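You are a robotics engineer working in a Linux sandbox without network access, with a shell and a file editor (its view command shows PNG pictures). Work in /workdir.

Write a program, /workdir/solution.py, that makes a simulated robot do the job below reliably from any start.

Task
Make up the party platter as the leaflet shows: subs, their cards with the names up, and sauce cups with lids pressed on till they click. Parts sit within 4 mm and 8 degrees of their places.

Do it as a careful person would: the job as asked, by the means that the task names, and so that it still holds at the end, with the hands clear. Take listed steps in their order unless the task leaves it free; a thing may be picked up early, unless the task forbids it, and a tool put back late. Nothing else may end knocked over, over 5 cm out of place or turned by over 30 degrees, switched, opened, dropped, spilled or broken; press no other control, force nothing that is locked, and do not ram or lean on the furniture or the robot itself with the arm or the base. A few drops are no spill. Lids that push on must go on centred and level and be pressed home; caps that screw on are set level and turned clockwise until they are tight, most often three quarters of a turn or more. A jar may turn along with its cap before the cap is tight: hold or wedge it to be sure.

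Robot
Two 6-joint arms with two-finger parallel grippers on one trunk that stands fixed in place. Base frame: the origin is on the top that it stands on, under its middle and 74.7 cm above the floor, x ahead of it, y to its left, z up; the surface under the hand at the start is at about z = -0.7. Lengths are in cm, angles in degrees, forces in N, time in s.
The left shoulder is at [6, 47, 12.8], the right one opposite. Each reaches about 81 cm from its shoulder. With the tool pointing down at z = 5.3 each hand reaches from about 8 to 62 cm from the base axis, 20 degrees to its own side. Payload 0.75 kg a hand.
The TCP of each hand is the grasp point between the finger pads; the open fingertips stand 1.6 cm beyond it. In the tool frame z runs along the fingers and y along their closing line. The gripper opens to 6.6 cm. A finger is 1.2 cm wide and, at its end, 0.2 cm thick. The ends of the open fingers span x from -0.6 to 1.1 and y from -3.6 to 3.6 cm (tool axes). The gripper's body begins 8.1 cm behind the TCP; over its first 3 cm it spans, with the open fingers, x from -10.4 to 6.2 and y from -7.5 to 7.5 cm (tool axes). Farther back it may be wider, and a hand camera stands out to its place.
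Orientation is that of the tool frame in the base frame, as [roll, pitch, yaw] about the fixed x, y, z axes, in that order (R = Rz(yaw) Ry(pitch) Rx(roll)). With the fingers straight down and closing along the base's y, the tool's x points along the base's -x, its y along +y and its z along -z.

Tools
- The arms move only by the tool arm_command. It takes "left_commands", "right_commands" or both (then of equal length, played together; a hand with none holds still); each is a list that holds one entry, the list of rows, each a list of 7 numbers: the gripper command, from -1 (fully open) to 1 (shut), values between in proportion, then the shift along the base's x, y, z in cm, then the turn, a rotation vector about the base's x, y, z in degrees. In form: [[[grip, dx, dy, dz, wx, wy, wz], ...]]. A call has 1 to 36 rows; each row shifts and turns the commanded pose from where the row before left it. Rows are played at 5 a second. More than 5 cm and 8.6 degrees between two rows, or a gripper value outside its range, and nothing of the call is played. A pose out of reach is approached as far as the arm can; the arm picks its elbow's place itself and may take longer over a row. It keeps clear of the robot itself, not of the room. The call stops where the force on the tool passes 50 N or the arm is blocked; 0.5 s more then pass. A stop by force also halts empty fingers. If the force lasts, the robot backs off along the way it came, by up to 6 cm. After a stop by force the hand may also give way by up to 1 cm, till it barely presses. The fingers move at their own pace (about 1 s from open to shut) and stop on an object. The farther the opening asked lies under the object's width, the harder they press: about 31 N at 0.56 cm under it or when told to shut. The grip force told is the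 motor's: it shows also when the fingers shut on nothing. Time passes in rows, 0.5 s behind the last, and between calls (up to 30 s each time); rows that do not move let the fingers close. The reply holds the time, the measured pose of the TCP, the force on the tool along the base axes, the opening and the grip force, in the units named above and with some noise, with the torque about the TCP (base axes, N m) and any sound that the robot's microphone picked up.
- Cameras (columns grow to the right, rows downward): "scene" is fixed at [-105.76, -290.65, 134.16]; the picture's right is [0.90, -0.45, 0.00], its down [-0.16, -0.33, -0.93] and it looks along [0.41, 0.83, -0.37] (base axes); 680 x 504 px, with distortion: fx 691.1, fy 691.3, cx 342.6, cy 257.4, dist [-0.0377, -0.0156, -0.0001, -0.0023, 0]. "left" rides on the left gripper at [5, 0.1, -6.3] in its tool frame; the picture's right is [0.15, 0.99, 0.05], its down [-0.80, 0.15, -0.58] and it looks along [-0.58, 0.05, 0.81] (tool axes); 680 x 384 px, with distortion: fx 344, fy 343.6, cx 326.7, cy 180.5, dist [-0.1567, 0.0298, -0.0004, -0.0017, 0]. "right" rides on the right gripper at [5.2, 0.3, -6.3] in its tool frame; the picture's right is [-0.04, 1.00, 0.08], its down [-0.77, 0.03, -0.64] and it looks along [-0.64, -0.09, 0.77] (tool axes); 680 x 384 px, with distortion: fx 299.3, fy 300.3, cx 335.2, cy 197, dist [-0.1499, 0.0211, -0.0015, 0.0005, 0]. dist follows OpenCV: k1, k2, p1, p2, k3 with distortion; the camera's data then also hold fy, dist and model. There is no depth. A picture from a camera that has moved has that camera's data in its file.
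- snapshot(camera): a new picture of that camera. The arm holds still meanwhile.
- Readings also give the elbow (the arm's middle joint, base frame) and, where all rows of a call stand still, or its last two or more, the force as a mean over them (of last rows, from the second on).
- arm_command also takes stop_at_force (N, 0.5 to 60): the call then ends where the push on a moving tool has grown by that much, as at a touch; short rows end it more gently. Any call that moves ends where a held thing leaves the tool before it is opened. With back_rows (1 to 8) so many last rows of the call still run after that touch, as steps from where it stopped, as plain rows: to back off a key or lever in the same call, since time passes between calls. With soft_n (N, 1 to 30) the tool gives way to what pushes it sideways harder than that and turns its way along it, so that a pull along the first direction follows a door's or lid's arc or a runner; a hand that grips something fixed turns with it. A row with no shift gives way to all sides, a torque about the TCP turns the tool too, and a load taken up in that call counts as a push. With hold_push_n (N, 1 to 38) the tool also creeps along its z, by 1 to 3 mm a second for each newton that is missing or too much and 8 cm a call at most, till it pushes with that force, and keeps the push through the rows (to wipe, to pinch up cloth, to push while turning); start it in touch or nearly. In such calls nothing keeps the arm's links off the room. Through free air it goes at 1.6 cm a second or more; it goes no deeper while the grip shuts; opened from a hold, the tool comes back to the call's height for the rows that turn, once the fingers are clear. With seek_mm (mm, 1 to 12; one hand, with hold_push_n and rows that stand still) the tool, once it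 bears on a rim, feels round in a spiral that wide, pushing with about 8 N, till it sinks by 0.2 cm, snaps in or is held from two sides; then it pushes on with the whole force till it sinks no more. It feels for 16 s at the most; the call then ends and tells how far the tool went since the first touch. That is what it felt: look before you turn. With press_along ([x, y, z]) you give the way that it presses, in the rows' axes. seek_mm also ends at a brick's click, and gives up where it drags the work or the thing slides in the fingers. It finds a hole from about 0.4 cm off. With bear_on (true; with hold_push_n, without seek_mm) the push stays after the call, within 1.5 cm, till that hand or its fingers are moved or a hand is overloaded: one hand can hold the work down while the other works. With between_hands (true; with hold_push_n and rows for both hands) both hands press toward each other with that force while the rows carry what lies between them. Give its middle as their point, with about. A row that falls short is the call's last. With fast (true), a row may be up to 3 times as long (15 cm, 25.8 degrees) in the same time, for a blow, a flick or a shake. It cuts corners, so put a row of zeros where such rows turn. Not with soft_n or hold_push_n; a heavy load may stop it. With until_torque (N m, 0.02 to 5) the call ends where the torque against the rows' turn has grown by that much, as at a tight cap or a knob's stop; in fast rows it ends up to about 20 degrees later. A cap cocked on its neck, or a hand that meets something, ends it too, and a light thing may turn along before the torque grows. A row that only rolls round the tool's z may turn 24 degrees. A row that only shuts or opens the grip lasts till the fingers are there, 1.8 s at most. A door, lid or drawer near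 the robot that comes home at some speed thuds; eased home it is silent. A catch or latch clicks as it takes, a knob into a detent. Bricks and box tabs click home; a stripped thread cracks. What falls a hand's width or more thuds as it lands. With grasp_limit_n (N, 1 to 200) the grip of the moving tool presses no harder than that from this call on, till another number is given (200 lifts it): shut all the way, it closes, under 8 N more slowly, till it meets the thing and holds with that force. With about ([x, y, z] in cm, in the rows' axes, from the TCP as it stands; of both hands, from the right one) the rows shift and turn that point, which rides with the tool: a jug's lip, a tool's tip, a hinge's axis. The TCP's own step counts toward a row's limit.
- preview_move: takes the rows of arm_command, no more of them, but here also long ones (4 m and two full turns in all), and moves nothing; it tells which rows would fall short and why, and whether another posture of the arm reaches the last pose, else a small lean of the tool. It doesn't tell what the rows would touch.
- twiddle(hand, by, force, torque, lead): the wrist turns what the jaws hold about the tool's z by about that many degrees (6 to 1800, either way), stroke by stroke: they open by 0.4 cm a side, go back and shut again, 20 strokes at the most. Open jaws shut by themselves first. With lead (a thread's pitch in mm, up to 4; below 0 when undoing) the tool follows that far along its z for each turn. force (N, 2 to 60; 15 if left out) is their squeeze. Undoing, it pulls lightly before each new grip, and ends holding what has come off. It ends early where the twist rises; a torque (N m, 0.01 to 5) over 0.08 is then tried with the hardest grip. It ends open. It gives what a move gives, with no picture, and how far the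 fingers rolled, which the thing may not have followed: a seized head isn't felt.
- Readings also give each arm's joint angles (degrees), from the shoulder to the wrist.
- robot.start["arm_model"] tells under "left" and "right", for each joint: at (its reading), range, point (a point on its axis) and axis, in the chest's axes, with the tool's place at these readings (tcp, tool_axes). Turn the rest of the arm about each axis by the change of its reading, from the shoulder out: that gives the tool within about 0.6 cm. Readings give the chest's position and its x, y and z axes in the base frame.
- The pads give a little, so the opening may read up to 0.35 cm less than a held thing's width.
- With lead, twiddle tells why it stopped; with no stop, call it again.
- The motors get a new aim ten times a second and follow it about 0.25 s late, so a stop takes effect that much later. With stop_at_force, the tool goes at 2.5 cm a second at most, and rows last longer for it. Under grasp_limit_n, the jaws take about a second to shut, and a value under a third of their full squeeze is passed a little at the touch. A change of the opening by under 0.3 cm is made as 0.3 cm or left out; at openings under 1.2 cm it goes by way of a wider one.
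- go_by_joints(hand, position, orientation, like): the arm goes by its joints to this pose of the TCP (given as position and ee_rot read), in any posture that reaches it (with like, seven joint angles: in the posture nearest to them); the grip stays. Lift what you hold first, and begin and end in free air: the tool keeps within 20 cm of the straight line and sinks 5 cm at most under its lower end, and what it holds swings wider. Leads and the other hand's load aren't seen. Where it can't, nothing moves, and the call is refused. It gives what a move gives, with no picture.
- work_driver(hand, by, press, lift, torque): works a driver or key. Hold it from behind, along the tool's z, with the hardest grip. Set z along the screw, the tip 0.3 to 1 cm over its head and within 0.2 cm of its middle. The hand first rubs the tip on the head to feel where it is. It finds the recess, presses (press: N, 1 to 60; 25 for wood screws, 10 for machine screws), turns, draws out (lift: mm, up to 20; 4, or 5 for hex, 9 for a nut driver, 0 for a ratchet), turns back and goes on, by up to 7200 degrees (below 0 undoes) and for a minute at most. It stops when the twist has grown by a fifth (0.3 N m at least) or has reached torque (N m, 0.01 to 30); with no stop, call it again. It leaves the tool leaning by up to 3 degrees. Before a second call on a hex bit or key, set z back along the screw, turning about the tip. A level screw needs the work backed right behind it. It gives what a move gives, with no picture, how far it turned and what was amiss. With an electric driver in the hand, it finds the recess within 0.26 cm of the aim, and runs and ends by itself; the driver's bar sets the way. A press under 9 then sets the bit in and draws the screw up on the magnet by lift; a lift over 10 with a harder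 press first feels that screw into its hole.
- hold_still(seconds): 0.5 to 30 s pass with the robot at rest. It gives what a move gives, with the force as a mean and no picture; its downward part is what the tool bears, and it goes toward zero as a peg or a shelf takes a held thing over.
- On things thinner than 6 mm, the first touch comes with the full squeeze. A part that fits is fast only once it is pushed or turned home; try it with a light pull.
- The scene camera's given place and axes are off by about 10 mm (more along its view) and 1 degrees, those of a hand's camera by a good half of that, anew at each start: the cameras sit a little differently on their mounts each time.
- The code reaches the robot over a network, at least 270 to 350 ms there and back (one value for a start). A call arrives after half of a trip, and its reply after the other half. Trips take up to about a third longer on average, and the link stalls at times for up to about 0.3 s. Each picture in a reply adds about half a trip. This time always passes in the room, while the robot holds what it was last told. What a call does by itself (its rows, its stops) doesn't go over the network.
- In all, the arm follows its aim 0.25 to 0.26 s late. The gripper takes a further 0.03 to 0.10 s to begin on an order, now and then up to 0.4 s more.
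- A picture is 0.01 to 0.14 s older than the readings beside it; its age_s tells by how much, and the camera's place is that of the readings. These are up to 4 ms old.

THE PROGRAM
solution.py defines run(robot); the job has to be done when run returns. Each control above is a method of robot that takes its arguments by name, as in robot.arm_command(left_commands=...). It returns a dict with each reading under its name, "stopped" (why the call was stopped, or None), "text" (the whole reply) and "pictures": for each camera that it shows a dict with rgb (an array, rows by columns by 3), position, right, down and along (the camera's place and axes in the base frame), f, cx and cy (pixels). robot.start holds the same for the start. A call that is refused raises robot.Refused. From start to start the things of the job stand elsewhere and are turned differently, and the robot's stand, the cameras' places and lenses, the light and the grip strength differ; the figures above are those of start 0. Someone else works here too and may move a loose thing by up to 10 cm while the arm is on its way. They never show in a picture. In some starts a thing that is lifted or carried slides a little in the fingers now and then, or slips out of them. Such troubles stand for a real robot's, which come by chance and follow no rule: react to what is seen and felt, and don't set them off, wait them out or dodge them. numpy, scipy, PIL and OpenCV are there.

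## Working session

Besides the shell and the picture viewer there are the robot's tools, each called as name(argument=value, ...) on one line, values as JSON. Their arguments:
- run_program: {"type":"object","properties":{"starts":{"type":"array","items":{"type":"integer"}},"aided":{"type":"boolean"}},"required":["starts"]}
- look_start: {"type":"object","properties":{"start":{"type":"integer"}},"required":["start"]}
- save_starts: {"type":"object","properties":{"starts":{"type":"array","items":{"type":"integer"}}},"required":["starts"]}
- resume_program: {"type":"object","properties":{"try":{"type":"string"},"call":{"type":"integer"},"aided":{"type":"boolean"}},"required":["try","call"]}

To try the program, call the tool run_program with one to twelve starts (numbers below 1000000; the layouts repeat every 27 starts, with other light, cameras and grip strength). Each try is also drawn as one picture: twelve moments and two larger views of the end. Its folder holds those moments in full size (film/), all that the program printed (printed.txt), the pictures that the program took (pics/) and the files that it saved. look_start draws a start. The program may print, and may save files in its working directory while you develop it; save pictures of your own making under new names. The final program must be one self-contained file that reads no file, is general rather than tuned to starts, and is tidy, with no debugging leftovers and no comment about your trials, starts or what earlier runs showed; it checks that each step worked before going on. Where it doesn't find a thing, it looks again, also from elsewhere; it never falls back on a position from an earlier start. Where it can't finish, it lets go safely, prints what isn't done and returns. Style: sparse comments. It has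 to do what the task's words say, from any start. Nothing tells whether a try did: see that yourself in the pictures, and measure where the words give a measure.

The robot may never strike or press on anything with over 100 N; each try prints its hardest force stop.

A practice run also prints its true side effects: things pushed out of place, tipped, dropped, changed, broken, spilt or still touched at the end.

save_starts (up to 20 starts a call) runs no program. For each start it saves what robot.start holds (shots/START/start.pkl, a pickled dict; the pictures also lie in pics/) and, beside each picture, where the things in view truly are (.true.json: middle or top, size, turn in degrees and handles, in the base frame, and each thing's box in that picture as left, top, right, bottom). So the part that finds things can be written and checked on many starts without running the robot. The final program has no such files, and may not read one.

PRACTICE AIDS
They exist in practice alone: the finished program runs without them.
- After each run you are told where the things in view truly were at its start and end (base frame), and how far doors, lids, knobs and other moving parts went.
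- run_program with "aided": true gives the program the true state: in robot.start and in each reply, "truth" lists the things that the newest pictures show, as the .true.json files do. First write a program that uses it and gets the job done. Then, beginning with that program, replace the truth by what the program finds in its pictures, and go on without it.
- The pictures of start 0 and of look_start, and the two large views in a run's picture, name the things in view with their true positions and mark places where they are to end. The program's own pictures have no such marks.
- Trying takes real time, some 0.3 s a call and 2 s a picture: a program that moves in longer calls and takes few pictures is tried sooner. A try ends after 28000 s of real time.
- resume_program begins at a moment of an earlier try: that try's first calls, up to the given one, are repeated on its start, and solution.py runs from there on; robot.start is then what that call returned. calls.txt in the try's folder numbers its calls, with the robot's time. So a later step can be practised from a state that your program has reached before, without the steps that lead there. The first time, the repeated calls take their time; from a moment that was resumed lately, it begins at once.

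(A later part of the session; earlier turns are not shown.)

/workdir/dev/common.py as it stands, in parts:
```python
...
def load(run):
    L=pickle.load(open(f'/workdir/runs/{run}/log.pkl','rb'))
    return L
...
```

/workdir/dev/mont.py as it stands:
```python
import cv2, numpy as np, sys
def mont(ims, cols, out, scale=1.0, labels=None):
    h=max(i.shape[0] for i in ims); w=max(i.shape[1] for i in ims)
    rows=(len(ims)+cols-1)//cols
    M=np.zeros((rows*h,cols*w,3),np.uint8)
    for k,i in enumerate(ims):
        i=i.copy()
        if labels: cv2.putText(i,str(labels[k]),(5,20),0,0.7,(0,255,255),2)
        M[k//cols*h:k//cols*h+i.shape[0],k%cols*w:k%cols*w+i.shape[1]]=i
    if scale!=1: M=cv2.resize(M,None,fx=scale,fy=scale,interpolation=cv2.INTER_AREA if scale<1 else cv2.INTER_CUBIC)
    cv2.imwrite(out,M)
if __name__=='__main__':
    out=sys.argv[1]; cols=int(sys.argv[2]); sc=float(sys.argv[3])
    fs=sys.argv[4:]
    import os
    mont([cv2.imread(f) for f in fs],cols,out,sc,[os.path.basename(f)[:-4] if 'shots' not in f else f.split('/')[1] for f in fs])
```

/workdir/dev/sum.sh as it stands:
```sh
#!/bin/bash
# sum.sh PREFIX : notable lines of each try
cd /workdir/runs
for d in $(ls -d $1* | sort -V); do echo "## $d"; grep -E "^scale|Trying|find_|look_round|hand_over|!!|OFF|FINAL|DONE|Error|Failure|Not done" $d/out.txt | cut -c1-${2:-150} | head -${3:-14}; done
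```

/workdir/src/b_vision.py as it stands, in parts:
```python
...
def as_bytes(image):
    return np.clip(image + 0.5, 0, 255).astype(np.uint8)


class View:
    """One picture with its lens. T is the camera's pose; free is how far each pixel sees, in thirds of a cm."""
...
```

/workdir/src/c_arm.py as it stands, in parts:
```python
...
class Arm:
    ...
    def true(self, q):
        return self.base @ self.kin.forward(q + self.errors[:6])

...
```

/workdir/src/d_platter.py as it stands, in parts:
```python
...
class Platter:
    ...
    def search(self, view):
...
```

run_program(starts=[1,2,3,4,5,6], aided=true)

```text
start 1: the program ran to its end; ended at 598 s after 277 calls; force stops 0; side effects: pp ham0 is still touched; picture: runs/026_start1/film.png
truly, at the start (base frame, cm): party platter middle [34.7, 16.3, 0.7], turned -79.0 degrees; ham sub middle [34.0, 43.8, 3.5], turned -124.0 degrees; ham sub middle [24.8, 60.5, 3.5], turned 48.0 degrees; ham card middle [49.8, -8.6, 4.2], turned -83.0 degrees; turkey sub middle [24.0, 43.2, 3.5], turned 97.0 degrees; turkey sub middle [44.7, 48.8, 3.5], turned -38.0 degrees; turkey card middle [45.0, -9.2, 4.2], turned -83.0 degrees; veggie sub middle [44.8, 59.4, 3.5], turned -169.0 degrees; veggie sub middle [15.0, 20.7, 2.3], turned -75.0 degrees; veggie card middle [40.3, -9.7, 4.2], turned 97.0 degrees; marinara sauce cup middle [30.2, -14.1, 1.6], turned 14.0 degrees; garlic sauce cup middle [39.4, -28.4, 1.6], turned -46.0 degrees; honey mustard sauce cup middle [18.6, -13.2, 1.6], turned 174.0 degrees; sauce lid middle [16.2, 2.8, 0.3], turned -47.0 degrees; sauce lid middle [29.4, -27.5, 0.3], turned 7.0 degrees; sauce lid middle [54.4, -30.1, 0.3], turned 43.0 degrees
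truly, at the end (base frame, cm): party platter middle [34.7, 16.3, 0.7], turned -79.0 degrees; ham sub middle [38.6, 27.7, 4.9], turned 102.0 degrees; ham sub middle [24.8, 60.5, 3.5], turned 48.0 degrees; ham card middle [49.8, -8.6, 4.2], turned -83.0 degrees; turkey sub middle [24.0, 43.2, 3.5], turned 97.0 degrees; turkey sub middle [44.7, 48.8, 3.5], turned -38.0 degrees; turkey card middle [45.0, -9.2, 4.2], turned -83.0 degrees; veggie sub middle [44.8, 59.4, 3.5], turned -169.0 degrees; veggie sub middle [15.0, 20.7, 2.3], turned -75.0 degrees; veggie card middle [40.3, -9.7, 4.2], turned 97.0 degrees; marinara sauce cup middle [30.2, -14.1, 1.6], turned 14.0 degrees; garlic sauce cup middle [39.4, -28.4, 1.6], turned -46.0 degrees; pesto sauce cup middle [15.4, -30.4, 1.6], turned 154.0 degrees; honey mustard sauce cup middle [18.6, -13.2, 1.6], turned 174.0 degrees; sauce lid middle [16.2, 2.8, 0.3], turned -47.0 degrees; sauce lid middle [29.4, -27.5, 0.3], turned 7.0 degrees
FAILED Failure("the ham sub couldn't be put in place")

start 2: the program ran to its end; ended at 1159 s after 586 calls; force stops 0; side effects: none; picture: runs/026_start2/film.png
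truly, at the start (base frame, cm): party platter middle [35.2, -11.0, 0.2], turned -92.0 degrees; ham sub middle [37.9, 42.0, 1.9], turned 142.0 degrees; ham sub middle [41.0, 27.5, 3.0], turned -11.0 degrees; ham card middle [37.2, -37.0, 3.7], turned 85.0 degrees; turkey sub middle [37.6, 16.7, 3.0], turned -108.0 degrees; turkey sub middle [18.6, 27.7, 2.6], turned -8.0 degrees; turkey card middle [46.6, -37.9, 3.7], turned -95.0 degrees; veggie sub middle [54.9, 21.0, 1.9], turned 4.0 degrees; veggie sub middle [15.3, 9.8, 1.9], turned -148.0 degrees; veggie card middle [41.9, -37.5, 3.7], turned 85.0 degrees; marinara sauce cup middle [12.2, -27.5, 1.1], turned 173.0 degrees; garlic sauce cup middle [26.6, -43.7, 1.1], turned 71.0 degrees; pesto sauce cup middle [12.2, -7.5, 1.1], turned 149.0 degrees; honey mustard sauce cup middle [19.0, -50.5, 1.1], turned 94.0 degrees; sauce lid middle [25.0, -61.9, -0.2], turned -91.0 degrees; sauce lid middle [27.7, -33.6, -0.2], turned 26.0 degrees
truly, at the end (base frame, cm): party platter middle [35.1, -11.1, 0.2], turned -93.0 degrees; ham sub middle [41.6, -1.2, 2.3], turned 88.0 degrees; ham sub middle [34.4, -0.8, 2.3], turned -93.0 degrees; ham card middle [46.6, -1.5, 3.7], turned -92.0 degrees; turkey sub middle [41.1, -11.3, 2.3], turned -93.0 degrees; turkey sub middle [33.7, -11.1, 2.3], turned 87.0 degrees; turkey card middle [46.1, -11.6, 3.7], turned -93.0 degrees; veggie sub middle [33.4, -21.4, 2.3], turned -93.0 degrees; veggie sub middle [40.5, -21.5, 2.3], turned -93.0 degrees; veggie card middle [43.1, -21.8, 3.9], turned 87.0 degrees; marinara sauce cup middle [12.2, -27.5, 1.1], turned 173.0 degrees; garlic sauce cup middle [26.6, -43.7, 1.1], turned 71.0 degrees; pesto sauce cup middle [12.2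, -7.5, 1.1], turned 149.0 degrees; honey mustard sauce cup middle [19.0, -50.5, 1.1], turned 94.0 degrees; sauce lid middle [25.0, -61.9, -0.2], turned -91.0 degrees; sauce lid middle [27.7, -33.6, -0.2], turned 26.0 degrees
FAILED Failure('the veggie card is nowhere to be seen')

start 3: the program ran to its end; ended at 485 s after 243 calls; force stops 0; side effects: the hand isn't clear of pp ham0; picture: runs/026_start3/film.png
truly, at the start (base frame, cm): party platter middle [31.3, 7.6, 0.7], turned 1.0 degrees; ham sub middle [16.4, 35.0, 2.4], turned -107.0 degrees; ham sub middle [33.4, 44.5, 3.6], turned -76.0 degrees; ham card middle [52.2, -12.7, 4.3], turned -88.0 degrees; turkey sub middle [30.5, 25.7, 3.6], turned 4.0 degrees; turkey sub middle [48.9, 53.0, 2.4], turned 127.0 degrees; turkey card middle [47.4, -12.9, 4.3], turned -88.0 degrees; veggie sub middle [56.9, 40.9, 2.4], turned 113.0 degrees; veggie sub middle [27.2, 37.9, 3.6], turned 143.0 degrees; veggie card middle [42.6, -13.1, 4.3], turned 92.0 degrees; marinara sauce cup middle [27.7, -19.1, 1.6], turned -55.0 degrees; garlic sauce cup middle [19.3, -16.1, 1.6], turned -175.0 degrees; pesto sauce cup middle [63.6, -28.1, 1.6], turned -5.0 degrees; honey mustard sauce cup middle [37.7, -21.1, 1.6], turned -101.0 degrees; sauce lid middle [18.9, -37.1, 0.3], turned -147.0 degrees; sauce lid middle [11.3, -27.7, 0.3], turned -171.0 degrees
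truly, at the end (base frame, cm): party platter middle [31.3, 7.6, 0.7], turned 1.0 degrees; ham sub middle [16.4, 35.0, 2.4], turned -107.0 degrees; ham sub middle [20.9, 5.9, 2.9], turned 1.0 degrees; ham card middle [52.2, -12.7, 4.3], turned -88.0 degrees; turkey sub middle [30.5, 25.7, 3.6], turned 4.0 degrees; turkey sub middle [48.9, 53.0, 2.4], turned 127.0 degrees; turkey card middle [47.4, -12.9, 4.3], turned -88.0 degrees; veggie sub middle [56.9, 40.9, 2.4], turned 113.0 degrees; veggie sub middle [27.2, 37.9, 3.6], turned 143.0 degrees; veggie card middle [42.6, -13.1, 4.3], turned 92.0 degrees; marinara sauce cup middle [27.7, -19.1, 1.6], turned -55.0 degrees; garlic sauce cup middle [19.3, -16.1, 1.6], turned -175.0 degrees; pesto sauce cup middle [63.6, -28.1, 1.6], turned -5.0 degrees; honey mustard sauce cup middle [37.7, -21.1, 1.6], turned -101.0 degrees; sauce lid middle [18.9, -37.1, 0.3], turned -147.0 degrees; sauce lid middle [11.3, -27.7, 0.3], turned -171.0 degrees
FAILED Failure("the ham sub couldn't be put in place")

start 4: the program ran to its end; ended at 656 s after 320 calls; force stops 0; side effects: none; picture: runs/026_start4/film.png
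truly, at the start (base frame, cm): party platter middle [40.7, -1.1, 0.0], turned 92.0 degrees; ham sub middle [17.3, 23.9, 1.7], turned 143.0 degrees; ham sub middle [45.4, 26.5, 2.9], turned -179.0 degrees; ham card middle [42.8, -29.5, 3.5], turned 102.0 degrees; turkey sub middle [19.3, 37.4, 1.7], turned 65.0 degrees; turkey sub middle [55.2, 33.4, 1.7], turned 17.0 degrees; turkey card middle [52.1, -27.5, 3.5], turned 102.0 degrees; veggie sub middle [35.3, 35.3, 2.9], turned 53.0 degrees; veggie sub middle [35.2, 23.1, 2.9], turned 13.0 degrees; veggie card middle [47.5, -28.5, 3.5], turned 102.0 degrees; marinara sauce cup middle [12.1, -12.7, 0.9], turned -24.0 degrees; garlic sauce cup middle [62.4, -33.4, 0.9], turned 101.0 degrees; pesto sauce cup middle [27.7, -36.4, 0.9], turned 118.0 degrees; sauce lid middle [29.0, -50.0, -0.4], turned -92.0 degrees; sauce lid middle [50.8, -47.3, -0.4], turned 46.0 degrees; sauce lid middle [25.2, -23.7, -0.4], turned -110.0 degrees
truly, at the end (base frame, cm): party platter middle [40.7, -1.1, 0.0], turned 92.0 degrees; ham sub middle [42.1, -11.5, 2.1], turned 91.0 degrees; ham sub middle [35.1, -11.8, 2.1], turned 92.0 degrees; ham card middle [42.8, -29.5, 3.5], turned 102.0 degrees; turkey sub middle [19.3, 37.4, 1.7], turned 65.0 degrees; turkey sub middle [41.8, -1.1, 2.1], turned 93.0 degrees; turkey card middle [52.1, -27.5, 3.5], turned 102.0 degrees; veggie sub middle [35.3, 35.3, 2.9], turned 53.0 degrees; veggie sub middle [35.2, 23.1, 2.9], turned 13.0 degrees; veggie card middle [47.5, -28.5, 3.5], turned 102.0 degrees; marinara sauce cup middle [12.1, -12.7, 0.9], turned -24.0 degrees; garlic sauce cup middle [62.4, -33.4, 0.9], turned 101.0 degrees; pesto sauce cup middle [27.7, -36.4, 0.9], turned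 118.0 degrees; sauce lid middle [29.0, -50.0, -0.4], turned -92.0 degrees; sauce lid middle [50.8, -47.3, -0.4], turned 46.0 degrees; sauce lid middle [25.2, -23.7, -0.4], turned -110.0 degrees
FAILED Failure("the turkey sub couldn't be put in place")

start 5: the program ran to its end; ended at 1431 s after 670 calls; force stops 0; side effects: the hand isn't clear of pp pesto lid; picture: runs/026_start5/film.png
truly, at the start (base frame, cm): party platter middle [32.7, -4.6, 0.6], turned -96.0 degrees; ham sub middle [12.0, 1.6, 2.2], turned -90.0 degrees; ham sub middle [43.2, 31.4, 3.4], turned 68.0 degrees; ham card middle [45.8, -27.9, 4.0], turned 91.0 degrees; turkey sub middle [51.6, 28.5, 2.9], turned -11.0 degrees; turkey sub middle [40.7, 19.6, 3.4], turned 49.0 degrees; turkey card middle [41.1, -27.9, 4.0], turned 91.0 degrees; veggie sub middle [33.8, 30.5, 3.4], turned -125.0 degrees; veggie sub middle [23.4, 26.7, 3.4], turned 106.0 degrees; veggie card middle [36.4, -28.0, 4.0], turned 91.0 degrees; marinara sauce cup middle [33.3, -49.2, 1.5], turned 10.0 degrees; garlic sauce cup middle [7.4, -29.0, 1.5], turned -108.0 degrees; pesto sauce cup middle [2.2, -12.1, 1.5], turned -104.0 degrees; honey mustard sauce cup middle [25.8, -26.5, 1.5], turned -84.0 degrees; sauce lid middle [20.7, -53.5, 0.2], turned 96.0 degrees; sauce lid middle [22.9, -39.5, 0.2], turned 34.0 degrees
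truly, at the end (base frame, cm): party platter middle [32.6, -4.6, 0.6], turned -96.0 degrees; ham sub middle [39.8, 5.0, 2.6], turned -96.0 degrees; ham sub middle [32.6, 5.9, 2.6], turned -97.0 degrees; ham card middle [44.7, 4.3, 4.0], turned -96.0 degrees; turkey sub middle [38.6, -5.3, 2.6], turned -96.0 degrees; turkey sub middle [31.3, -4.4, 2.6], turned -96.0 degrees; turkey card middle [43.6, -6.0, 4.0], turned 83.0 degrees; veggie sub middle [30.1, -14.6, 2.6], turned 84.0 degrees; veggie sub middle [37.4, -15.5, 2.6], turned 84.0 degrees; veggie card middle [42.1, -16.0, 4.0], turned 84.0 degrees; marinara sauce cup middle [24.9, 7.7, 1.9], turned 49.0 degrees; garlic sauce cup middle [24.2, 0.3, 1.9], turned -159.0 degrees; pesto sauce cup middle [23.5, -7.6, 1.9], turned -37.0 degrees; honey mustard sauce cup middle [22.5, -15.2, 1.9], turned -90.0 degrees; sauce lid middle [23.5, -7.6, 3.5], turned 135.0 degrees; sauce lid middle [24.2, 0.3, 3.5], turned 43.0 degrees
FAILED Failure("the lid of the honey mustard cup couldn't be put in place")

start 6: the program ran to its end; ended at 1053 s after 538 calls; force stops 0; side effects: the hand isn't clear of pp ham card; picture: runs/026_start6/film.png
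truly, at the start (base frame, cm): party platter middle [40.6, -7.0, 0.4], turned -68.0 degrees; ham sub middle [32.0, 33.4, 3.2], turned 29.0 degrees; ham sub middle [20.2, 31.9, 3.2], turned 152.0 degrees; ham card middle [42.0, -36.5, 3.6], turned -74.0 degrees; turkey sub middle [29.9, 16.4, 3.2], turned -169.0 degrees; turkey sub middle [50.6, 29.7, 2.9], turned 18.0 degrees; turkey card middle [50.3, -34.2, 3.6], turned 106.0 degrees; veggie sub middle [18.0, 6.5, 2.0], turned 126.0 degrees; veggie sub middle [19.8, 21.5, 2.4], turned -93.0 degrees; veggie card middle [46.1, -35.4, 3.6], turned -74.0 degrees; marinara sauce cup middle [24.1, -24.5, 1.3], turned -132.0 degrees; garlic sauce cup middle [16.4, -32.0, 1.3], turned 178.0 degrees; pesto sauce cup middle [37.3, -59.3, 1.3], turned 79.0 degrees; honey mustard sauce cup middle [19.0, -6.0, 1.3], turned -114.0 degrees; sauce lid middle [30.8, -49.0, 0.1], turned 140.0 degrees; sauce lid middle [34.1, -41.8, 0.1], turned 175.0 degrees
truly, at the end (base frame, cm): party platter middle [40.5, -6.9, 0.4], turned -68.0 degrees; ham sub middle [35.7, 1.3, 2.3], turned -68.0 degrees; ham sub middle [42.3, 3.9, 2.3], turned 111.0 degrees; ham card middle [46.4, 5.5, 3.6], turned 112.0 degrees; turkey sub middle [39.4, -7.5, 2.3], turned 112.0 degrees; turkey sub middle [45.6, -5.2, 2.3], turned -69.0 degrees; turkey card middle [50.1, -34.3, 3.6], turned 105.0 degrees; veggie sub middle [49.1, -13.5, 2.3], turned 112.0 degrees; veggie sub middle [42.9, -16.0, 2.3], turned -68.0 degrees; veggie card middle [46.0, -35.5, 3.6], turned -75.0 degrees; marinara sauce cup middle [24.1, -24.5, 1.3], turned -132.0 degrees; garlic sauce cup middle [16.4, -32.0, 1.3], turned 178.0 degrees; pesto sauce cup middle [37.3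, -59.3, 1.3], turned 79.0 degrees; honey mustard sauce cup middle [19.0, -6.0, 1.3], turned -114.0 degrees; sauce lid middle [30.8, -49.0, 0.1], turned 140.0 degrees; sauce lid middle [34.1, -41.8, 0.1], turned 175.0 degrees
FAILED Failure("the veggie card couldn't be put in place")
```

```bash
cd /workdir && dev/sum.sh 026
```

```text
## 026_start1
scale 1.014 17 parts
Trying again: there is nowhere to look from
Trying again: there is nowhere to look from
Trying again: there is nowhere to look from
Trying again: there is nowhere to look from
Trying again: there is nowhere to look from
Trying again: there is nowhere to look from
Trying again: there is nowhere to look from
Trying again: there is nowhere to look from
Trying again: there is nowhere to look from
Trying again: there is nowhere to look from
Trying again: there is nowhere to look from
Trying again: there is nowhere to look from
    raise Failure(f"the {place} couldn't be put in place")
## 026_start2
scale 0.989 17 parts
Trying again: the turkey sub sits askew
242       move OFF 1 [-0.25  0.23 -0.65  0.39  0.39  0.14] F [ 2. -5. -1.] 
Trying again: the veggie sub sits askew
357       move OFF 31 [ 0.   -0.05 -0.73 -0.43  0.13  0.18] F [3. 4. 1.] 
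Trying again: there is nowhere to look from
Trying again: there is nowhere to look from
479 find_again 
Trying again: there is nowhere to look from
498 find_again 
Trying again: there is nowhere to look from
Trying again: there is nowhere to look from
529 find_again 
538 look_round 
## 026_start3
scale 1.015 17 parts
Trying again: the ham sub sits askew
163   !! None  True
Trying again: out of reach
170   !! None  True
Trying again: out of reach
179   !! None  True
Trying again: out of reach
185   !! None  True
Trying again: out of reach
193   !! None  True
Trying again: out of reach
200   !! None  True
Trying again: out of reach
## 026_start4
scale 1.008 17 parts
244   !! None  True
Trying again: out of reach
250   !! None  True
Trying again: out of reach
260   !! None  True
Trying again: out of reach
266   !! None  True
Trying again: out of reach
268 find_again 
281   !! None  True
Trying again: out of reach
287   !! None  True
Trying again: out of reach
## 026_start5
scale 0.992 17 parts
Trying again: the veggie card sits askew
Trying again: the sauce lid isn't between the fingers
Trying again: the sauce lid isn't between the fingers
Trying again: the sauce lid isn't between the fingers
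Trying again: the sauce lid isn't between the fingers
Trying again: the sauce lid isn't between the fingers
Trying again: the sauce lid isn't between the fingers
Trying again: the sauce lid isn't between the fingers
Trying again: the sauce lid isn't between the fingers
Trying again: the sauce lid isn't between the fingers
Trying again: the sauce lid isn't between the fingers
Trying again: the sauce lid isn't between the fingers
Trying again: the sauce lid isn't between the fingers
## 026_start6
scale 0.913 17 parts
198       move OFF 19 [-0.13  0.17 -1.28  0.85  0.36  0.28] F [ 5. -8.  0.] 
Trying again: the veggie sub sits askew
Trying again: the veggie sub sits askew
344 hand_over 
Trying again: the ham card sits askew
Trying again: there is nowhere to look from
Trying again: there is nowhere to look from
Trying again: there is nowhere to look from
Trying again: there is nowhere to look from
Trying again: there is nowhere to look from
Trying again: there is nowhere to look from
Trying again: there is nowhere to look from
Trying again: there is nowhere to look from
```

```bash
cd /workdir/runs && head -16 026_start1/out.txt | cut -c1-150; echo; head -32 026_start3/out.txt | cut -c1-150; grep -E "^163 " 026_start3/log.txt | cut -c1-700; echo; grep -B8 -m1 "out of reach" 026_start4/out.txt | cut -c1-150;  grep -E "^244 " 026_start4/log.txt | cut -c1-800
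```

```text
scale 1.014 17 parts
109 make_leg == ham sub left cost 0.6 last True at [33.69 43.73  3.36] lean 1 t 159.0
111     confirm ham sub l 1 42 1.0 [-0.14  0.02  0.26 -1.81 -0.25 -0.1 ] | err [-0.08  0.11  0.3 ] yaw -0 tilt 1/0
113     confirm ham sub l 1 86 1.0 [ 0.11 -0.   -0.17  3.75  2.15  0.19] | err [0.03 0.1  0.14] yaw -0 tilt 4/0
118       move 9 [-0.09  0.07  0.08  0.12  0.06 -0.04] F [ 1. -1.  2.] 
Trying again: there is nowhere to look from
123       move 7 [ 0.04  0.09  0.23 -0.04 -0.23 -0.11] F [-1.  2.  7.] 
124 make_leg == ham sub left cost 0.5 last True at [ 9.04 10.59  2.44] lean 0 t 218.7
126     confirm ham sub l 1 42 1.0 [-0.16 -0.    0.05  0.12 -0.18 -0.01] | err [-0.15  0.05  0.38] yaw -0 tilt 0/0
128     confirm ham sub l 1 85 0.99 [ 0.1   0.   -0.15 -2.32  3.85 -0.36] | err [-0.05  0.05  0.23] yaw -1 tilt 4/0
130       move 10 [ 0.04 -0.12  0.2  -0.14 -0.07  0.05] F [ 0. -2.  2.] 
Trying again: there is nowhere to look from
136       move 7 [ 0.04  0.05  0.16  0.01 -0.04  0.  ] F [-1.  0.  2.] 
137 make_leg == ham sub left cost 0.5 last True at [ 9.04 10.55  2.37] lean 0 t 252.4
139     confirm ham sub l 1 42 1.0 [-0.14  0.13  0.15 -0.16 -0.43 -0.22] | err [-0.13  0.03  0.41] yaw 0 tilt 0/0
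142     confirm ham sub l 1 85 0.99 [ 0.1   0.02 -0.16 -1.88  4.01 -0.28] | err [-0.03  0.06  0.25] yaw -0 tilt 4/0

scale 1.015 17 parts
109 make_leg == ham sub left cost 0.7 last True at [32.9  44.55  3.56] lean 1 t 166.8
111     confirm ham sub l 1 42 1.0 [-0.03 -0.08  0.12 -0.4  -1.28 -0.02] | err [-0.05 -0.15  0.15] yaw -0 tilt 0/0
113     confirm ham sub l 1 67 0.84 [ 0.05  0.07 -0.18 -1.39  1.01 -0.2 ] | err [-0.   -0.07 -0.03] yaw -1 tilt 2/0
115       move 9 [ 0.04  0.08 -0.03  0.19 -0.15  0.19] F [ 1. -0.  2.] 
121     platter_in  l 7 232 1.0 [ 0.01 -0.    0.03  0.03 -0.04 -0.03] | err [ 0.01 -0.    0.03] yaw -0 tilt 0/0
121     platter_in  r 7 247 0.96 [ 0.07  0.12 -0.06 -0.2  -0.11 -0.15] | err [ 0.07  0.12 -0.06] yaw -0 tilt 0/0
121     check_hold ham sub l 1 44 0.72 [-0.    0.25 -0.18 -2.98  0.41 -0.52] | err [0.   0.19 0.04] yaw -1 tilt 3/1
124       move 4 [-0.05 -0.07 -0.06 -0.07  0.11  0.07] F [-0. -1.  1.] 
125       move 3 [-0.02 -0.1   0.02 -0.13  0.09  0.06] F [-0. -1.  3.] 
125 release w 4.72
129     platter_in  l 7 351 0.99 [ 0.01  0.02  0.01  0.02 -0.04 -0.02] | err [0.01 0.02 0.01] yaw -0 tilt 0/0
129     platter_in  r 7 251 0.95 [ 0.07  0.12 -0.06 -0.2  -0.12 -0.16] | err [ 0.07  0.12 -0.06] yaw -0 tilt 0/0
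129     confirm ham sub l 1 63 0.86 [-0.15 -0.25  0.23  8.71  0.36  1.22] | err [-0.21  0.03  0.23] yaw 1 tilt 9/0
Trying again: the ham sub sits askew
129 make_leg == ham sub left cost 1.8 last True at [20.22  6.05  3.07] lean 9 t 235.5
132     confirm ham sub l 1 46 1.0 [ 0.08  0.05 -0.03 -0.79 -0.89 -1.61] | err [-0.12  0.08  0.21] yaw -1 tilt 8/0
134     confirm ham sub l 2 70 0.8 [ 0.01 -0.02 -0.06  0.32 -0.31 -0.23] | err [-0.12  0.06  0.14] yaw -1 tilt 8/0
138       move 9 [-0.1  -0.13  0.07 -0.03 -0.18 -0.24] F [ 0. -1.  2.] 
144     platter_in  l 7 190 1.0 [ 0.02 -0.    0.02  0.04 -0.02 -0.01] | err [0.02 0.   0.02] yaw -0 tilt 0/0
144     platter_in  r 7 248 0.96 [ 0.05  0.14 -0.08 -0.21 -0.09 -0.14] | err [ 0.05  0.13 -0.08] yaw -0 tilt 0/0
144     check_hold ham sub l 9 52 0.72 [ 0.07  0.23 -0.53 -6.01 -0.04  0.16] | err [-0.04  0.2  -0.06] yaw 0 tilt 6/6
149       move 4 [ 0.05 -0.04  0.25 -0.12 -0.14  0.17] F [ 0. -0.  1.] 
150       move 4 [ 0.05  0.    0.21  0.05 -0.13 -0.12] F [-0.  1.  1.] 
150 release w 4.75
154     platter_in  l 7 327 0.99 [ 0.02  0.01  0.01  0.02 -0.05 -0.05] | err [0.02 0.01 0.01] yaw -0 tilt 0/0
154     platter_in  r 7 251 0.95 [ 0.04  0.14 -0.08 -0.2  -0.11 -0.15] | err [ 0.05  0.14 -0.08] yaw -0 tilt 0/0
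154     confirm ham sub l 2 65 0.8 [ 0.01 -0.23  0.09  4.53 -0.49  0.53] | err [-0.04  0.05  0.1 ] yaw 0 tilt 5/0
154 make_leg == ham sub left cost 1.3 last True at [15.96 35.08  2.33] lean 9 t 284.4
157     confirm ham sub l 1 40 1.0 [-0.09  0.    0.25 -0.11  0.85  0.05] | err [-0.05 -0.03  0.23] yaw 0 tilt 2/0
160     confirm ham sub l 1 77 0.99 [ 0.05  0.02 -0.1  -0.25  0.49 -0.06] | err [ 0.   -0.01  0.13] yaw -0 tilt 2/0
163   !! None  True
163 arm_command {'left_commands': (11, -1.0)} None time_s: 306.7 | left_position: [15.83, 34.17, 4.3] | left_ee_rot: [179.1, -7.2, 74.4] | left_ft_force: [0.2, -0.9, 1.5] | left_wrist_torque: [0.02, 0.0, -0.02] | left_gripper_width: 6.55 | left_grip_force: 0.1 | left_joint angles: [59.7, -22.3, 0.0, 150.9, -7.0, 56.1, -41.8] | left hand out of reach, approached as far as the arm can: row 8 (row 8: the arm would meet the robot's body; short by 0.4 cm and 0.0 degrees) | right_position: [28.44, -48.65, 21.73] | right_ee_rot: [-177.2, -17.9, 173.5] | right_ft_force: [0.6, -0.5, -3.5] | right_wrist_torque: [-0.02, -0.06, 0.1] | right_gripper_width: 6.55 | right_grip_force: 0.1 | right_joint angle

229 release w 4.74
233     platter_in  l 7 260 0.94 [ 0.05 -0.07 -0.01  0.02  0.12  0.09] | err [ 0.03 -0.09 -0.01] yaw 0 tilt 0/0
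233     platter_in  r 7 118 0.89 [-0.04  0.01 -0.02  0.07  0.    0.  ] | err [-0.06 -0.01 -0.02] yaw 0 tilt 0/0
233     confirm turkey sub l 1 72 1.0 [-0.02 -0.16  0.15 -0.41 -5.06  0.01] | err [ 0.14 -0.13  0.25] yaw -1 tilt 5/0
233 make_leg == turkey sub left cost 1.9 last True at [20.47 37.34  1.63] lean 1 t 468.1
236     confirm turkey sub l 1 35 1.0 [-0.04 -0.02  0.19 -0.55 -2.25  0.15] | err [ 0.01 -0.04  0.19] yaw -0 tilt 2/0
239     confirm turkey sub l 1 76 1.0 [ 0.01 -0.02 -0.13 -1.4   0.67 -0.05] | err [ 0.02 -0.06  0.06] yaw -0 tilt 2/0
244   !! None  True
Trying again: out of reach
244 arm_command {'left_commands': (12, -1.0)} None time_s: 493.8 | left_position: [19.26, 37.53, 7.32] | left_ee_rot: [-178.0, 0.5, 67.1] | left_ft_force: [-0.5, -1.0, 0.9] | left_wrist_torque: [0.11, 0.03, 0.02] | left_gripper_width: 6.59 | left_grip_force: 0.1 | left_joint angles: [34.5, -28.8, 0.0, 148.1, 0.9, 62.6, -78.9] | left hand out of reach, approached as far as the arm can: row 1 (row 1: the arm would meet the robot's body; short by 0.3 cm and 1.0 degrees) | right_position: [26.65, -48.59, 22.71] | right_ee_rot: [-179.3, -23.3, 175.0] | right_ft_force: [3.4, -0.2, 2.1] | right_wrist_torque: [0.03, -0.07, -0.01] | right_gripper_width: 6.02 | right_grip_force: 0.0 | right_joint angles: [-4.1, -13.6, 0.0, 108.0, -0.4, 108.9, 0.7] | left joints allow a turn about the tool's z of: [9
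```

```bash
cd /workdir && cat dev/common.py | head -50; ls runs/026_start3/ov | head -12; grep -h "release w" runs/026_start*/out.txt | awk '{printf "%s ", $4}'; python3 - <<'EOF'
import json,glob
for s in (0,1,2,3,4,5,6):
    f=glob.glob(f'/workdir/shots/{s}/pics/*scene.true.json')[0]; t=json.load(open(f)); t=t if isinstance(t,list) else t.get('things',t)
    print(s,{x['name']:x['size'] for x in t if x['name'] in('party platter','ham sub','turkey sub','veggie sub')})
EOF
python3 dev/mont.py /tmp/m.png 2 1 runs/026_start3/ov/0128_confirm.jpg runs/026_start3/ov/0129_confirm.jpg runs/026_start3/ov/0132_confirm.jpg runs/026_start3/ov/0134_confirm.jpg
```

```text
import sys, pickle, glob, json, os
sys.path.insert(0,'/workdir/dev')
from mont import mont
for _f in sorted(glob.glob('/workdir/src/[a-w]_*.py')):
    exec(compile(open(_f).read(),_f,'exec'))
np.set_printoptions(precision=2,suppress=True,linewidth=200)
def load(run):
    L=pickle.load(open(f'/workdir/runs/{run}/log.pkl','rb'))
    return L
def bgr(rgb): return np.ascontiguousarray(rgb[...,::-1])
def Tcam(c): return pose(c['position'],Rotation.from_matrix(np.c_[c['right'],c['down'],c['along']]).as_matrix())
def Tread(r,h): return pose(r[h+'_position'],Rotation.from_euler('xyz',r[h+'_ee_rot'],degrees=True).as_matrix())
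def proj(c,T,P):
    Q=apply(inv(T),P); x=Q[...,0]/Q[...,2]; y=Q[...,1]/Q[...,2]
    k1,k2,p1,p2,k3=c['dist']; r2=x*x+y*y; g=1+k1*r2+k2*r2*r2
    return np.stack([(x*g+2*p1*x*y+p2*(r2+2*x*x))*c['f']+c['cx'],(y*g+p1*(r2+2*y*y)+2*p2*x*y)*c['fy']+c['cy']],-1)
class _R: pass
def world(run):
    L=load(run); r=_R(); r.start=L['start']
    arms=[Arm(r,h) for h in HANDS]
    for a,e in zip(arms,L['errors']): a.set_errors(e)
    views=[]
    for d in L['views']:
        v=View.__new__(View); v.__dict__.update(d); v.layers={}; v.grey=as_bytes(v.rgb.astype(np.float32).mean(2)); v.free=np.ones(v.grey.shape,np.uint8)
        arms[HANDS.index(v.hand)].locate(v); views.append(v)
    return L,arms,views,Platter(*L['platter'])
def runs(p): return sorted((os.path.basename(d) for d in glob.glob(f'/workdir/runs/{p}_start*')),key=lambda s:int(s.split('start')[1]))
def truths(L,pl):
    tp=[t for t in L['truth'] if 'platter' in t['name']][0]
    off=pl.T[:3,3]-tp['centre']-np.array([0,0,pl.HEIGHT*pl.scale/2])
    return [dict(t,c=np.array(t['centre'])+off) for t in L['truth']]
def draw(im,v,model,T,col=(0,255,255),k=1):
    for e,*_ in model(v,apply(inv(T),v.T[:3,3])):
        P=apply(T,e.points)
        for p in v.project(P)[v.sees(P)]: cv2.circle(im,tuple(np.round(((p+.5)*k-.5)*8).astype(int)),10,col,-1,cv2.LINE_AA,3)
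0111_confirm.jpg
0113_confirm.jpg
0120_check_hold.jpg
0120_platter_in.jpg
0121_check_hold.jpg
0121_platter_in.jpg
0128_confirm.jpg
0128_platter_in.jpg
0129_confirm.jpg
0129_platter_in.jpg
0132_confirm.jpg
0134_confirm.jpg
4.74 4.87 4.79 4.79 4.9 4.76 4.72 4.81 4.74 4.7 0.14 0.14 4.72 4.75 4.96 4.58 4.74 4.83 4.74 4.84 4.9 4.93 4.87 5.02 4.81 5.02 0.12 0.12 0.12 0.12 4.93 4.99 4.96 4.96 5.89 5.92 5.89 4.1 3.96 4.14 4.18 3.96 4.1 4.21 3.96 4.18 0.11 0.11 0.11 0 {'party platter': [32.0, 25.2, 1.8], 'ham sub': [8.4, 5.3, 5.1], 'turkey sub': [8.4, 5.3, 5.1], 'veggie sub': [8.4, 5.3, 5.1]}
1 {'party platter': [32.5, 25.6, 1.8], 'ham sub': [8.5, 5.4, 5.2], 'turkey sub': [8.5, 5.4, 5.2], 'veggie sub': [8.5, 5.4, 5.2]}
2 {'party platter': [31.6, 25.0, 1.8], 'ham sub': [8.3, 5.3, 5.0], 'turkey sub': [8.3, 5.3, 5.0], 'veggie sub': [8.3, 5.3, 5.0]}
3 {'party platter': [32.5, 25.6, 1.8], 'ham sub': [8.5, 5.4, 5.2], 'turkey sub': [8.5, 5.4, 5.2], 'veggie sub': [8.5, 5.4, 5.2]}
4 {'party platter': [32.3, 25.5, 1.8], 'ham sub': [8.5, 5.4, 5.1], 'turkey sub': [8.5, 5.4, 5.1], 'veggie sub': [8.5, 5.4, 5.1]}
5 {'party platter': [31.8, 25.1, 1.8], 'ham sub': [8.4, 5.3, 5.1], 'turkey sub': [8.4, 5.3, 5.1], 'veggie sub': [8.4, 5.3, 5.1]}
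6 {'party platter': [29.2, 23.1, 1.6], 'ham sub': [7.7, 4.9, 4.7], 'turkey sub': [7.7, 4.9, 4.7], 'veggie sub': [7.7, 4.9, 4.7]}
```

View /tmp/m.png

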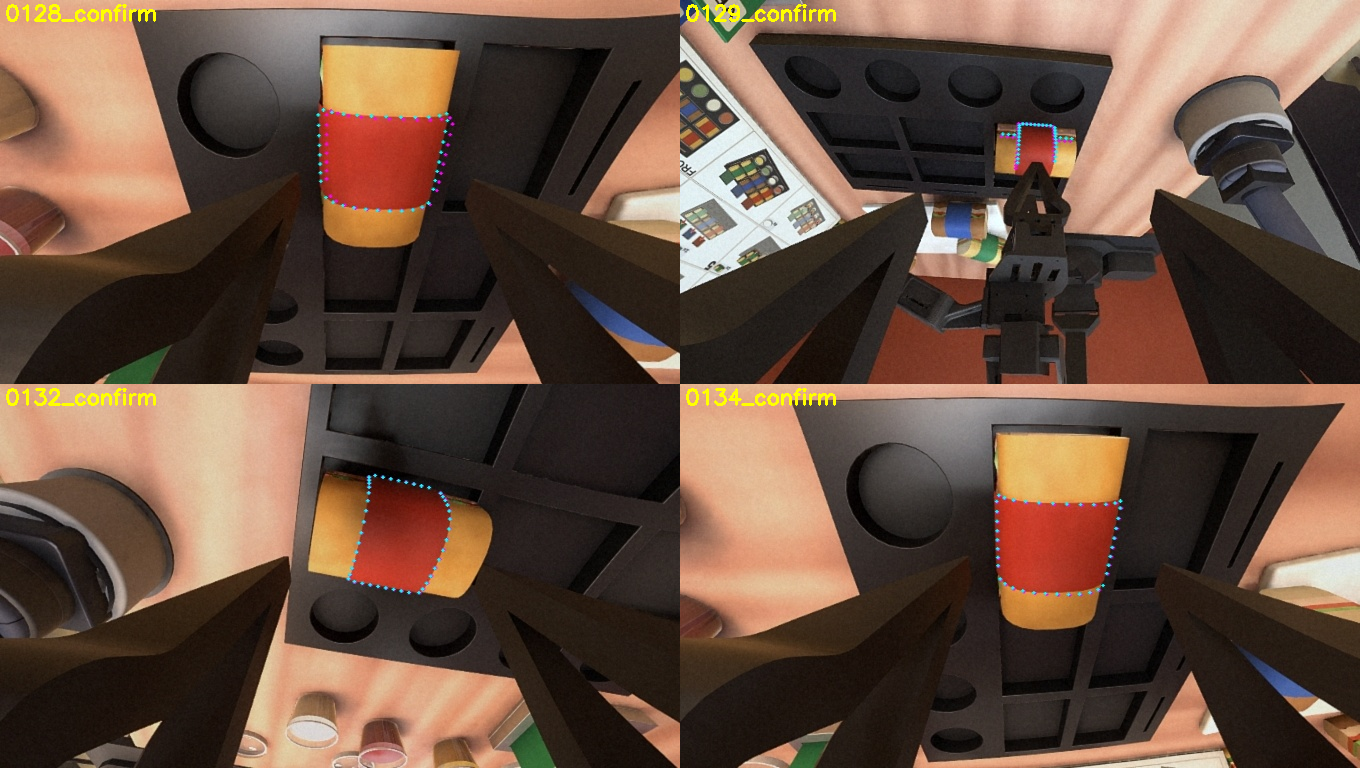

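```bash
cd /workdir && cat > dev/lg.py <<'EOF'
import sys,re
run,hand,a,b=sys.argv[1],sys.argv[2],int(sys.argv[3]),int(sys.argv[4])
for l in open(f'/workdir/runs/{run}/log.txt'):
    n=int(l.split()[0])
    if a<=n<=b:
        g=lambda k:(re.search(hand+'_'+k+r': ([^|]*)',l) or [0,''])[1].strip().replace(', ',' ')
        extra=[x.strip()[:150] for x in l.split('|')[1:] if not x.strip().startswith(('left_','right_','left joints','right joints'))]
        print(l.split('time_s')[0].replace('arm_command ','').replace('_commands','').strip()[:110],g('position'),g('ft_force'),g('gripper_width'),g('grip_force'),g('joint angles') if len(sys.argv)>5 else '',*extra)
EOF
python3 dev/lg.py 026_start6 left 113 130; grep -hE "(confirm|check_hold) [a-z]+ sub" runs/026_start[2456]/out.txt | python3 -c "
import sys,re,numpy as np
R={'confirm':[],'check_hold':[]}
for l in sys.stdin:
    m=re.search(r'(confirm|check_hold).*err \[(.*)\] yaw (\S+) tilt (\d+)/(\d+)',l)
    if m: R[m[1]].append([*map(float,m[2].split()),float(m[3]),float(m[4])-float(m[5])])
np.set_printoptions(precision=2,suppress=True)
for k,v in R.items():
    v=np.array(v); print(k,len(v),np.median(v,0),np.percentile(abs(v),[50,90,100],axis=0))
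"; grep -B2 "sub sits askew" runs/026_start[26]/out.txt | cut -c15-170
```

```text
113 snapshot {'camera': 'left'} None taken     
114 {'left': (4, -1.0)} None [19.87 29.98 8.62] [1.1 -0.4 2.3] 6.59 0.1  head pan, tilt: [-11.6, 59.9]
115 {'left': (3, -1.0)} None [19.84 30.0 8.55] [0.9 0.6 2.4] 6.59 0.0  head pan, tilt: [-11.6, 59.9]
116 {'left': (3, -1.0)} None [19.83 30.02 8.54] [0.9 0.9 1.9] 6.59 0.1  head pan, tilt: [-11.6, 59.9]
117 {'left': (12, -1.0)} None [20.13 30.56 3.96] [0.3 -1.2 1.4] 6.59 0.1  head pan, tilt: [-11.6, 59.9]
118 {'left': (1, 1.0), 'grasp_limit_n': 4.5} None [20.19 30.77 3.89] [1.2 -1.6 1.9] 4.72 2.1  head pan, tilt: [-11.6, 59.9]
119 {'left': (5, 1.0)} None [20.15 30.94 6.24] [-0.9 -0.9 -3.2] 4.1 4.5  head pan, tilt: [-11.6, 59.9]
120 {'left': (19, 1.0)} None [41.97 2.79 4.97] [0.8 -2.9 0.8] 4.1 4.7  head pan, tilt: [-11.6, 59.9]
121 {'left': (3, 1.0)} None [42.16 2.84 5.49] [-2.7 4.0 -0.8] 4.1 4.3  head pan, tilt: [-11.6, 59.9]
122 {'right': (18, -1.0)} None [42.17 2.84 5.49] [-3.4 4.1 -1.1] 4.1 4.4  head pan, tilt: [-11.6, 59.9]
123 snapshot {'camera': 'right'} None taken     
124 snapshot {'camera': 'left'} None taken     
125 {'left': (4, 1.0)} None [42.6 2.92 4.49] [7.5 -9.6 -1.4] 4.1 4.2  head pan, tilt: [-11.6, 59.9]
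126 {'left': (3, 1.0)} None [42.51 2.86 4.58] [1.9 -1.4 -3.3] 4.1 4.6  head pan, tilt: [-11.6, 59.9]
127 {'left': (3, 1.0)} None [42.45 2.82 4.65] [1.9 -1.9 -1.2] 4.1 4.5  head pan, tilt: [-11.6, 59.9]
128 {'left': (3, 1.0)} None [42.47 2.88 4.64] [-3.7 4.8 -1.2] 4.1 4.6  head pan, tilt: [-11.6, 59.9]
129 {'left': (5, 1.0)} None [42.39 2.74 4.05] [-0.9 2.5 0.6] 4.1 4.3  head pan, tilt: [-11.6, 59.9]
130 {'left': (5, 1.0)} None [42.43 2.68 3.53] [0.4 -0.6 2.1] 4.1 4.6  head pan, tilt: [-11.6, 59.9]
confirm 106 [-0.01 -0.03  0.08  0.    2.  ] [[ 0.11  0.08  0.09  0.    2.  ]
 [ 0.38  0.26  0.25  1.    5.  ]
 [ 0.82  0.58  0.47  2.   10.  ]]
check_hold 31 [0.   0.03 0.04 0.   1.  ] [[0.17 0.07 0.06 0.   2.  ]
 [0.41 0.19 0.14 1.   4.  ]
 [0.59 0.43 0.32 2.   5.  ]]
2/out.txt-198     platter_in  l 7 124 0.95 [-0.03 -0.04 -0.02  0.07  0.13  0.02] | err [-0.03 -0.02 -0.02] yaw -0 tilt 0/0
2/out.txt-198     confirm turkey sub r 1 66 0.89 [-0.13 -0.43  0.72 -9.79  0.93 -0.93] | err [-0.11 -0.06  0.07] yaw 1 tilt 10/10
2/out.txt:Trying again: the turkey sub sits askew

2/out.txt-277     platter_in  l 7 97 0.98 [-0.01 -0.03 -0.04  0.03  0.07 -0.07] | err [-0.01 -0.03 -0.04] yaw -0 tilt 0/0
2/out.txt-277     confirm veggie sub r 2 67 0.8 [ 0.14 -0.33  0.2  -2.77 -1.42 -0.65] | err [-0.16 -0.27  0.25] yaw -0 tilt 3/0
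2/out.txt:Trying again: the veggie sub sits askew

6/out.txt-282     platter_in  l 7 77 0.93 [ 0.06 -0.03 -0.07 -0.03 -0.06  0.05] | err [ 0.08 -0.03 -0.07] yaw 1 tilt 0/0
6/out.txt-282     confirm veggie sub r 1 78 0.91 [-0.18 -0.21  0.01 -2.26  2.03  0.97] | err [ 0.21 -0.15  0.1 ] yaw 2 tilt 3/0
6/out.txt:Trying again: the veggie sub sits askew

6/out.txt-308     platter_in  l 7 76 0.93 [ 0.03 -0.03 -0.05 -0.01 -0.06 -0.07] | err [ 0.05 -0.04 -0.05] yaw 1 tilt 0/0
6/out.txt-308     confirm veggie sub r 2 77 0.87 [-0.35 -0.2  -0.03 -1.97  2.36  0.47] | err [ 0.14 -0.04  0.05] yaw 1 tilt 3/0
6/out.txt:Trying again: the veggie sub sits askew
```

```bash
cd /workdir && ls runs/026_start3/pics | sed -n '100,110p'; cat >> dev/common.py <<'EOF'
class Unpk(pickle.Unpickler):
    def persistent_load(s, n): return None if n == 'spy' else globals()[n]
def picture_of(run, n, cache={}):
    if run not in cache:
        shots=[int(l.split()[0]) for l in open(f'/workdir/runs/{run}/log.txt') if l.split()[1]=='snapshot']
        files=sorted(glob.glob(f'/workdir/runs/{run}/pics/*.png'),key=lambda f:int(os.path.basename(f).split('_')[0]))
        cache[run]=dict(zip(shots,files[-len(shots):]))
    return np.ascontiguousarray(cv2.imread(cache[run][n])[...,::-1])
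def records(run):
    f=open(f'/workdir/runs/{run}/rec.pkl','rb'); seen={}
    while True:
        try: r=Unpk(f).load()
        except EOFError: return
        if r['name']=='platter_in': seen.setdefault(r['n'],r['fit'].T)
        r['P']=seen.get(r['n']); r['run']=run
        yield r
def views_of(r):
    out=[]
    for d in r['views']:
        v=View.__new__(View); v.__dict__.update(d); v.rgb=picture_of(r['run'],v.n); v.layers={}; v.grey=as_bytes(v.rgb.astype(np.float32).mean(2)); v.free=cv2.imdecode(d['free'],0); out.append(v)
    return out
def checkpoint(run,n):
    return Unpk(open(f'/workdir/runs/{run}/ck/{n}.pkl','rb')).load()
EOF
ls runs/026_start3/pics/*.png | wc -l; grep -c snapshot runs/026_start3/log.txt; du -sh runs; df -h /workdir | tail -1
```

```text
121_left.png
123_left.json
123_left.png
125_left.json
125_left.png
128_left.json
128_left.png
130_left.json
130_left.png
133_left.json
133_left.png
91
88
3.2G	runs
/dev/vda        252G  5.1G   77G   7% /
```

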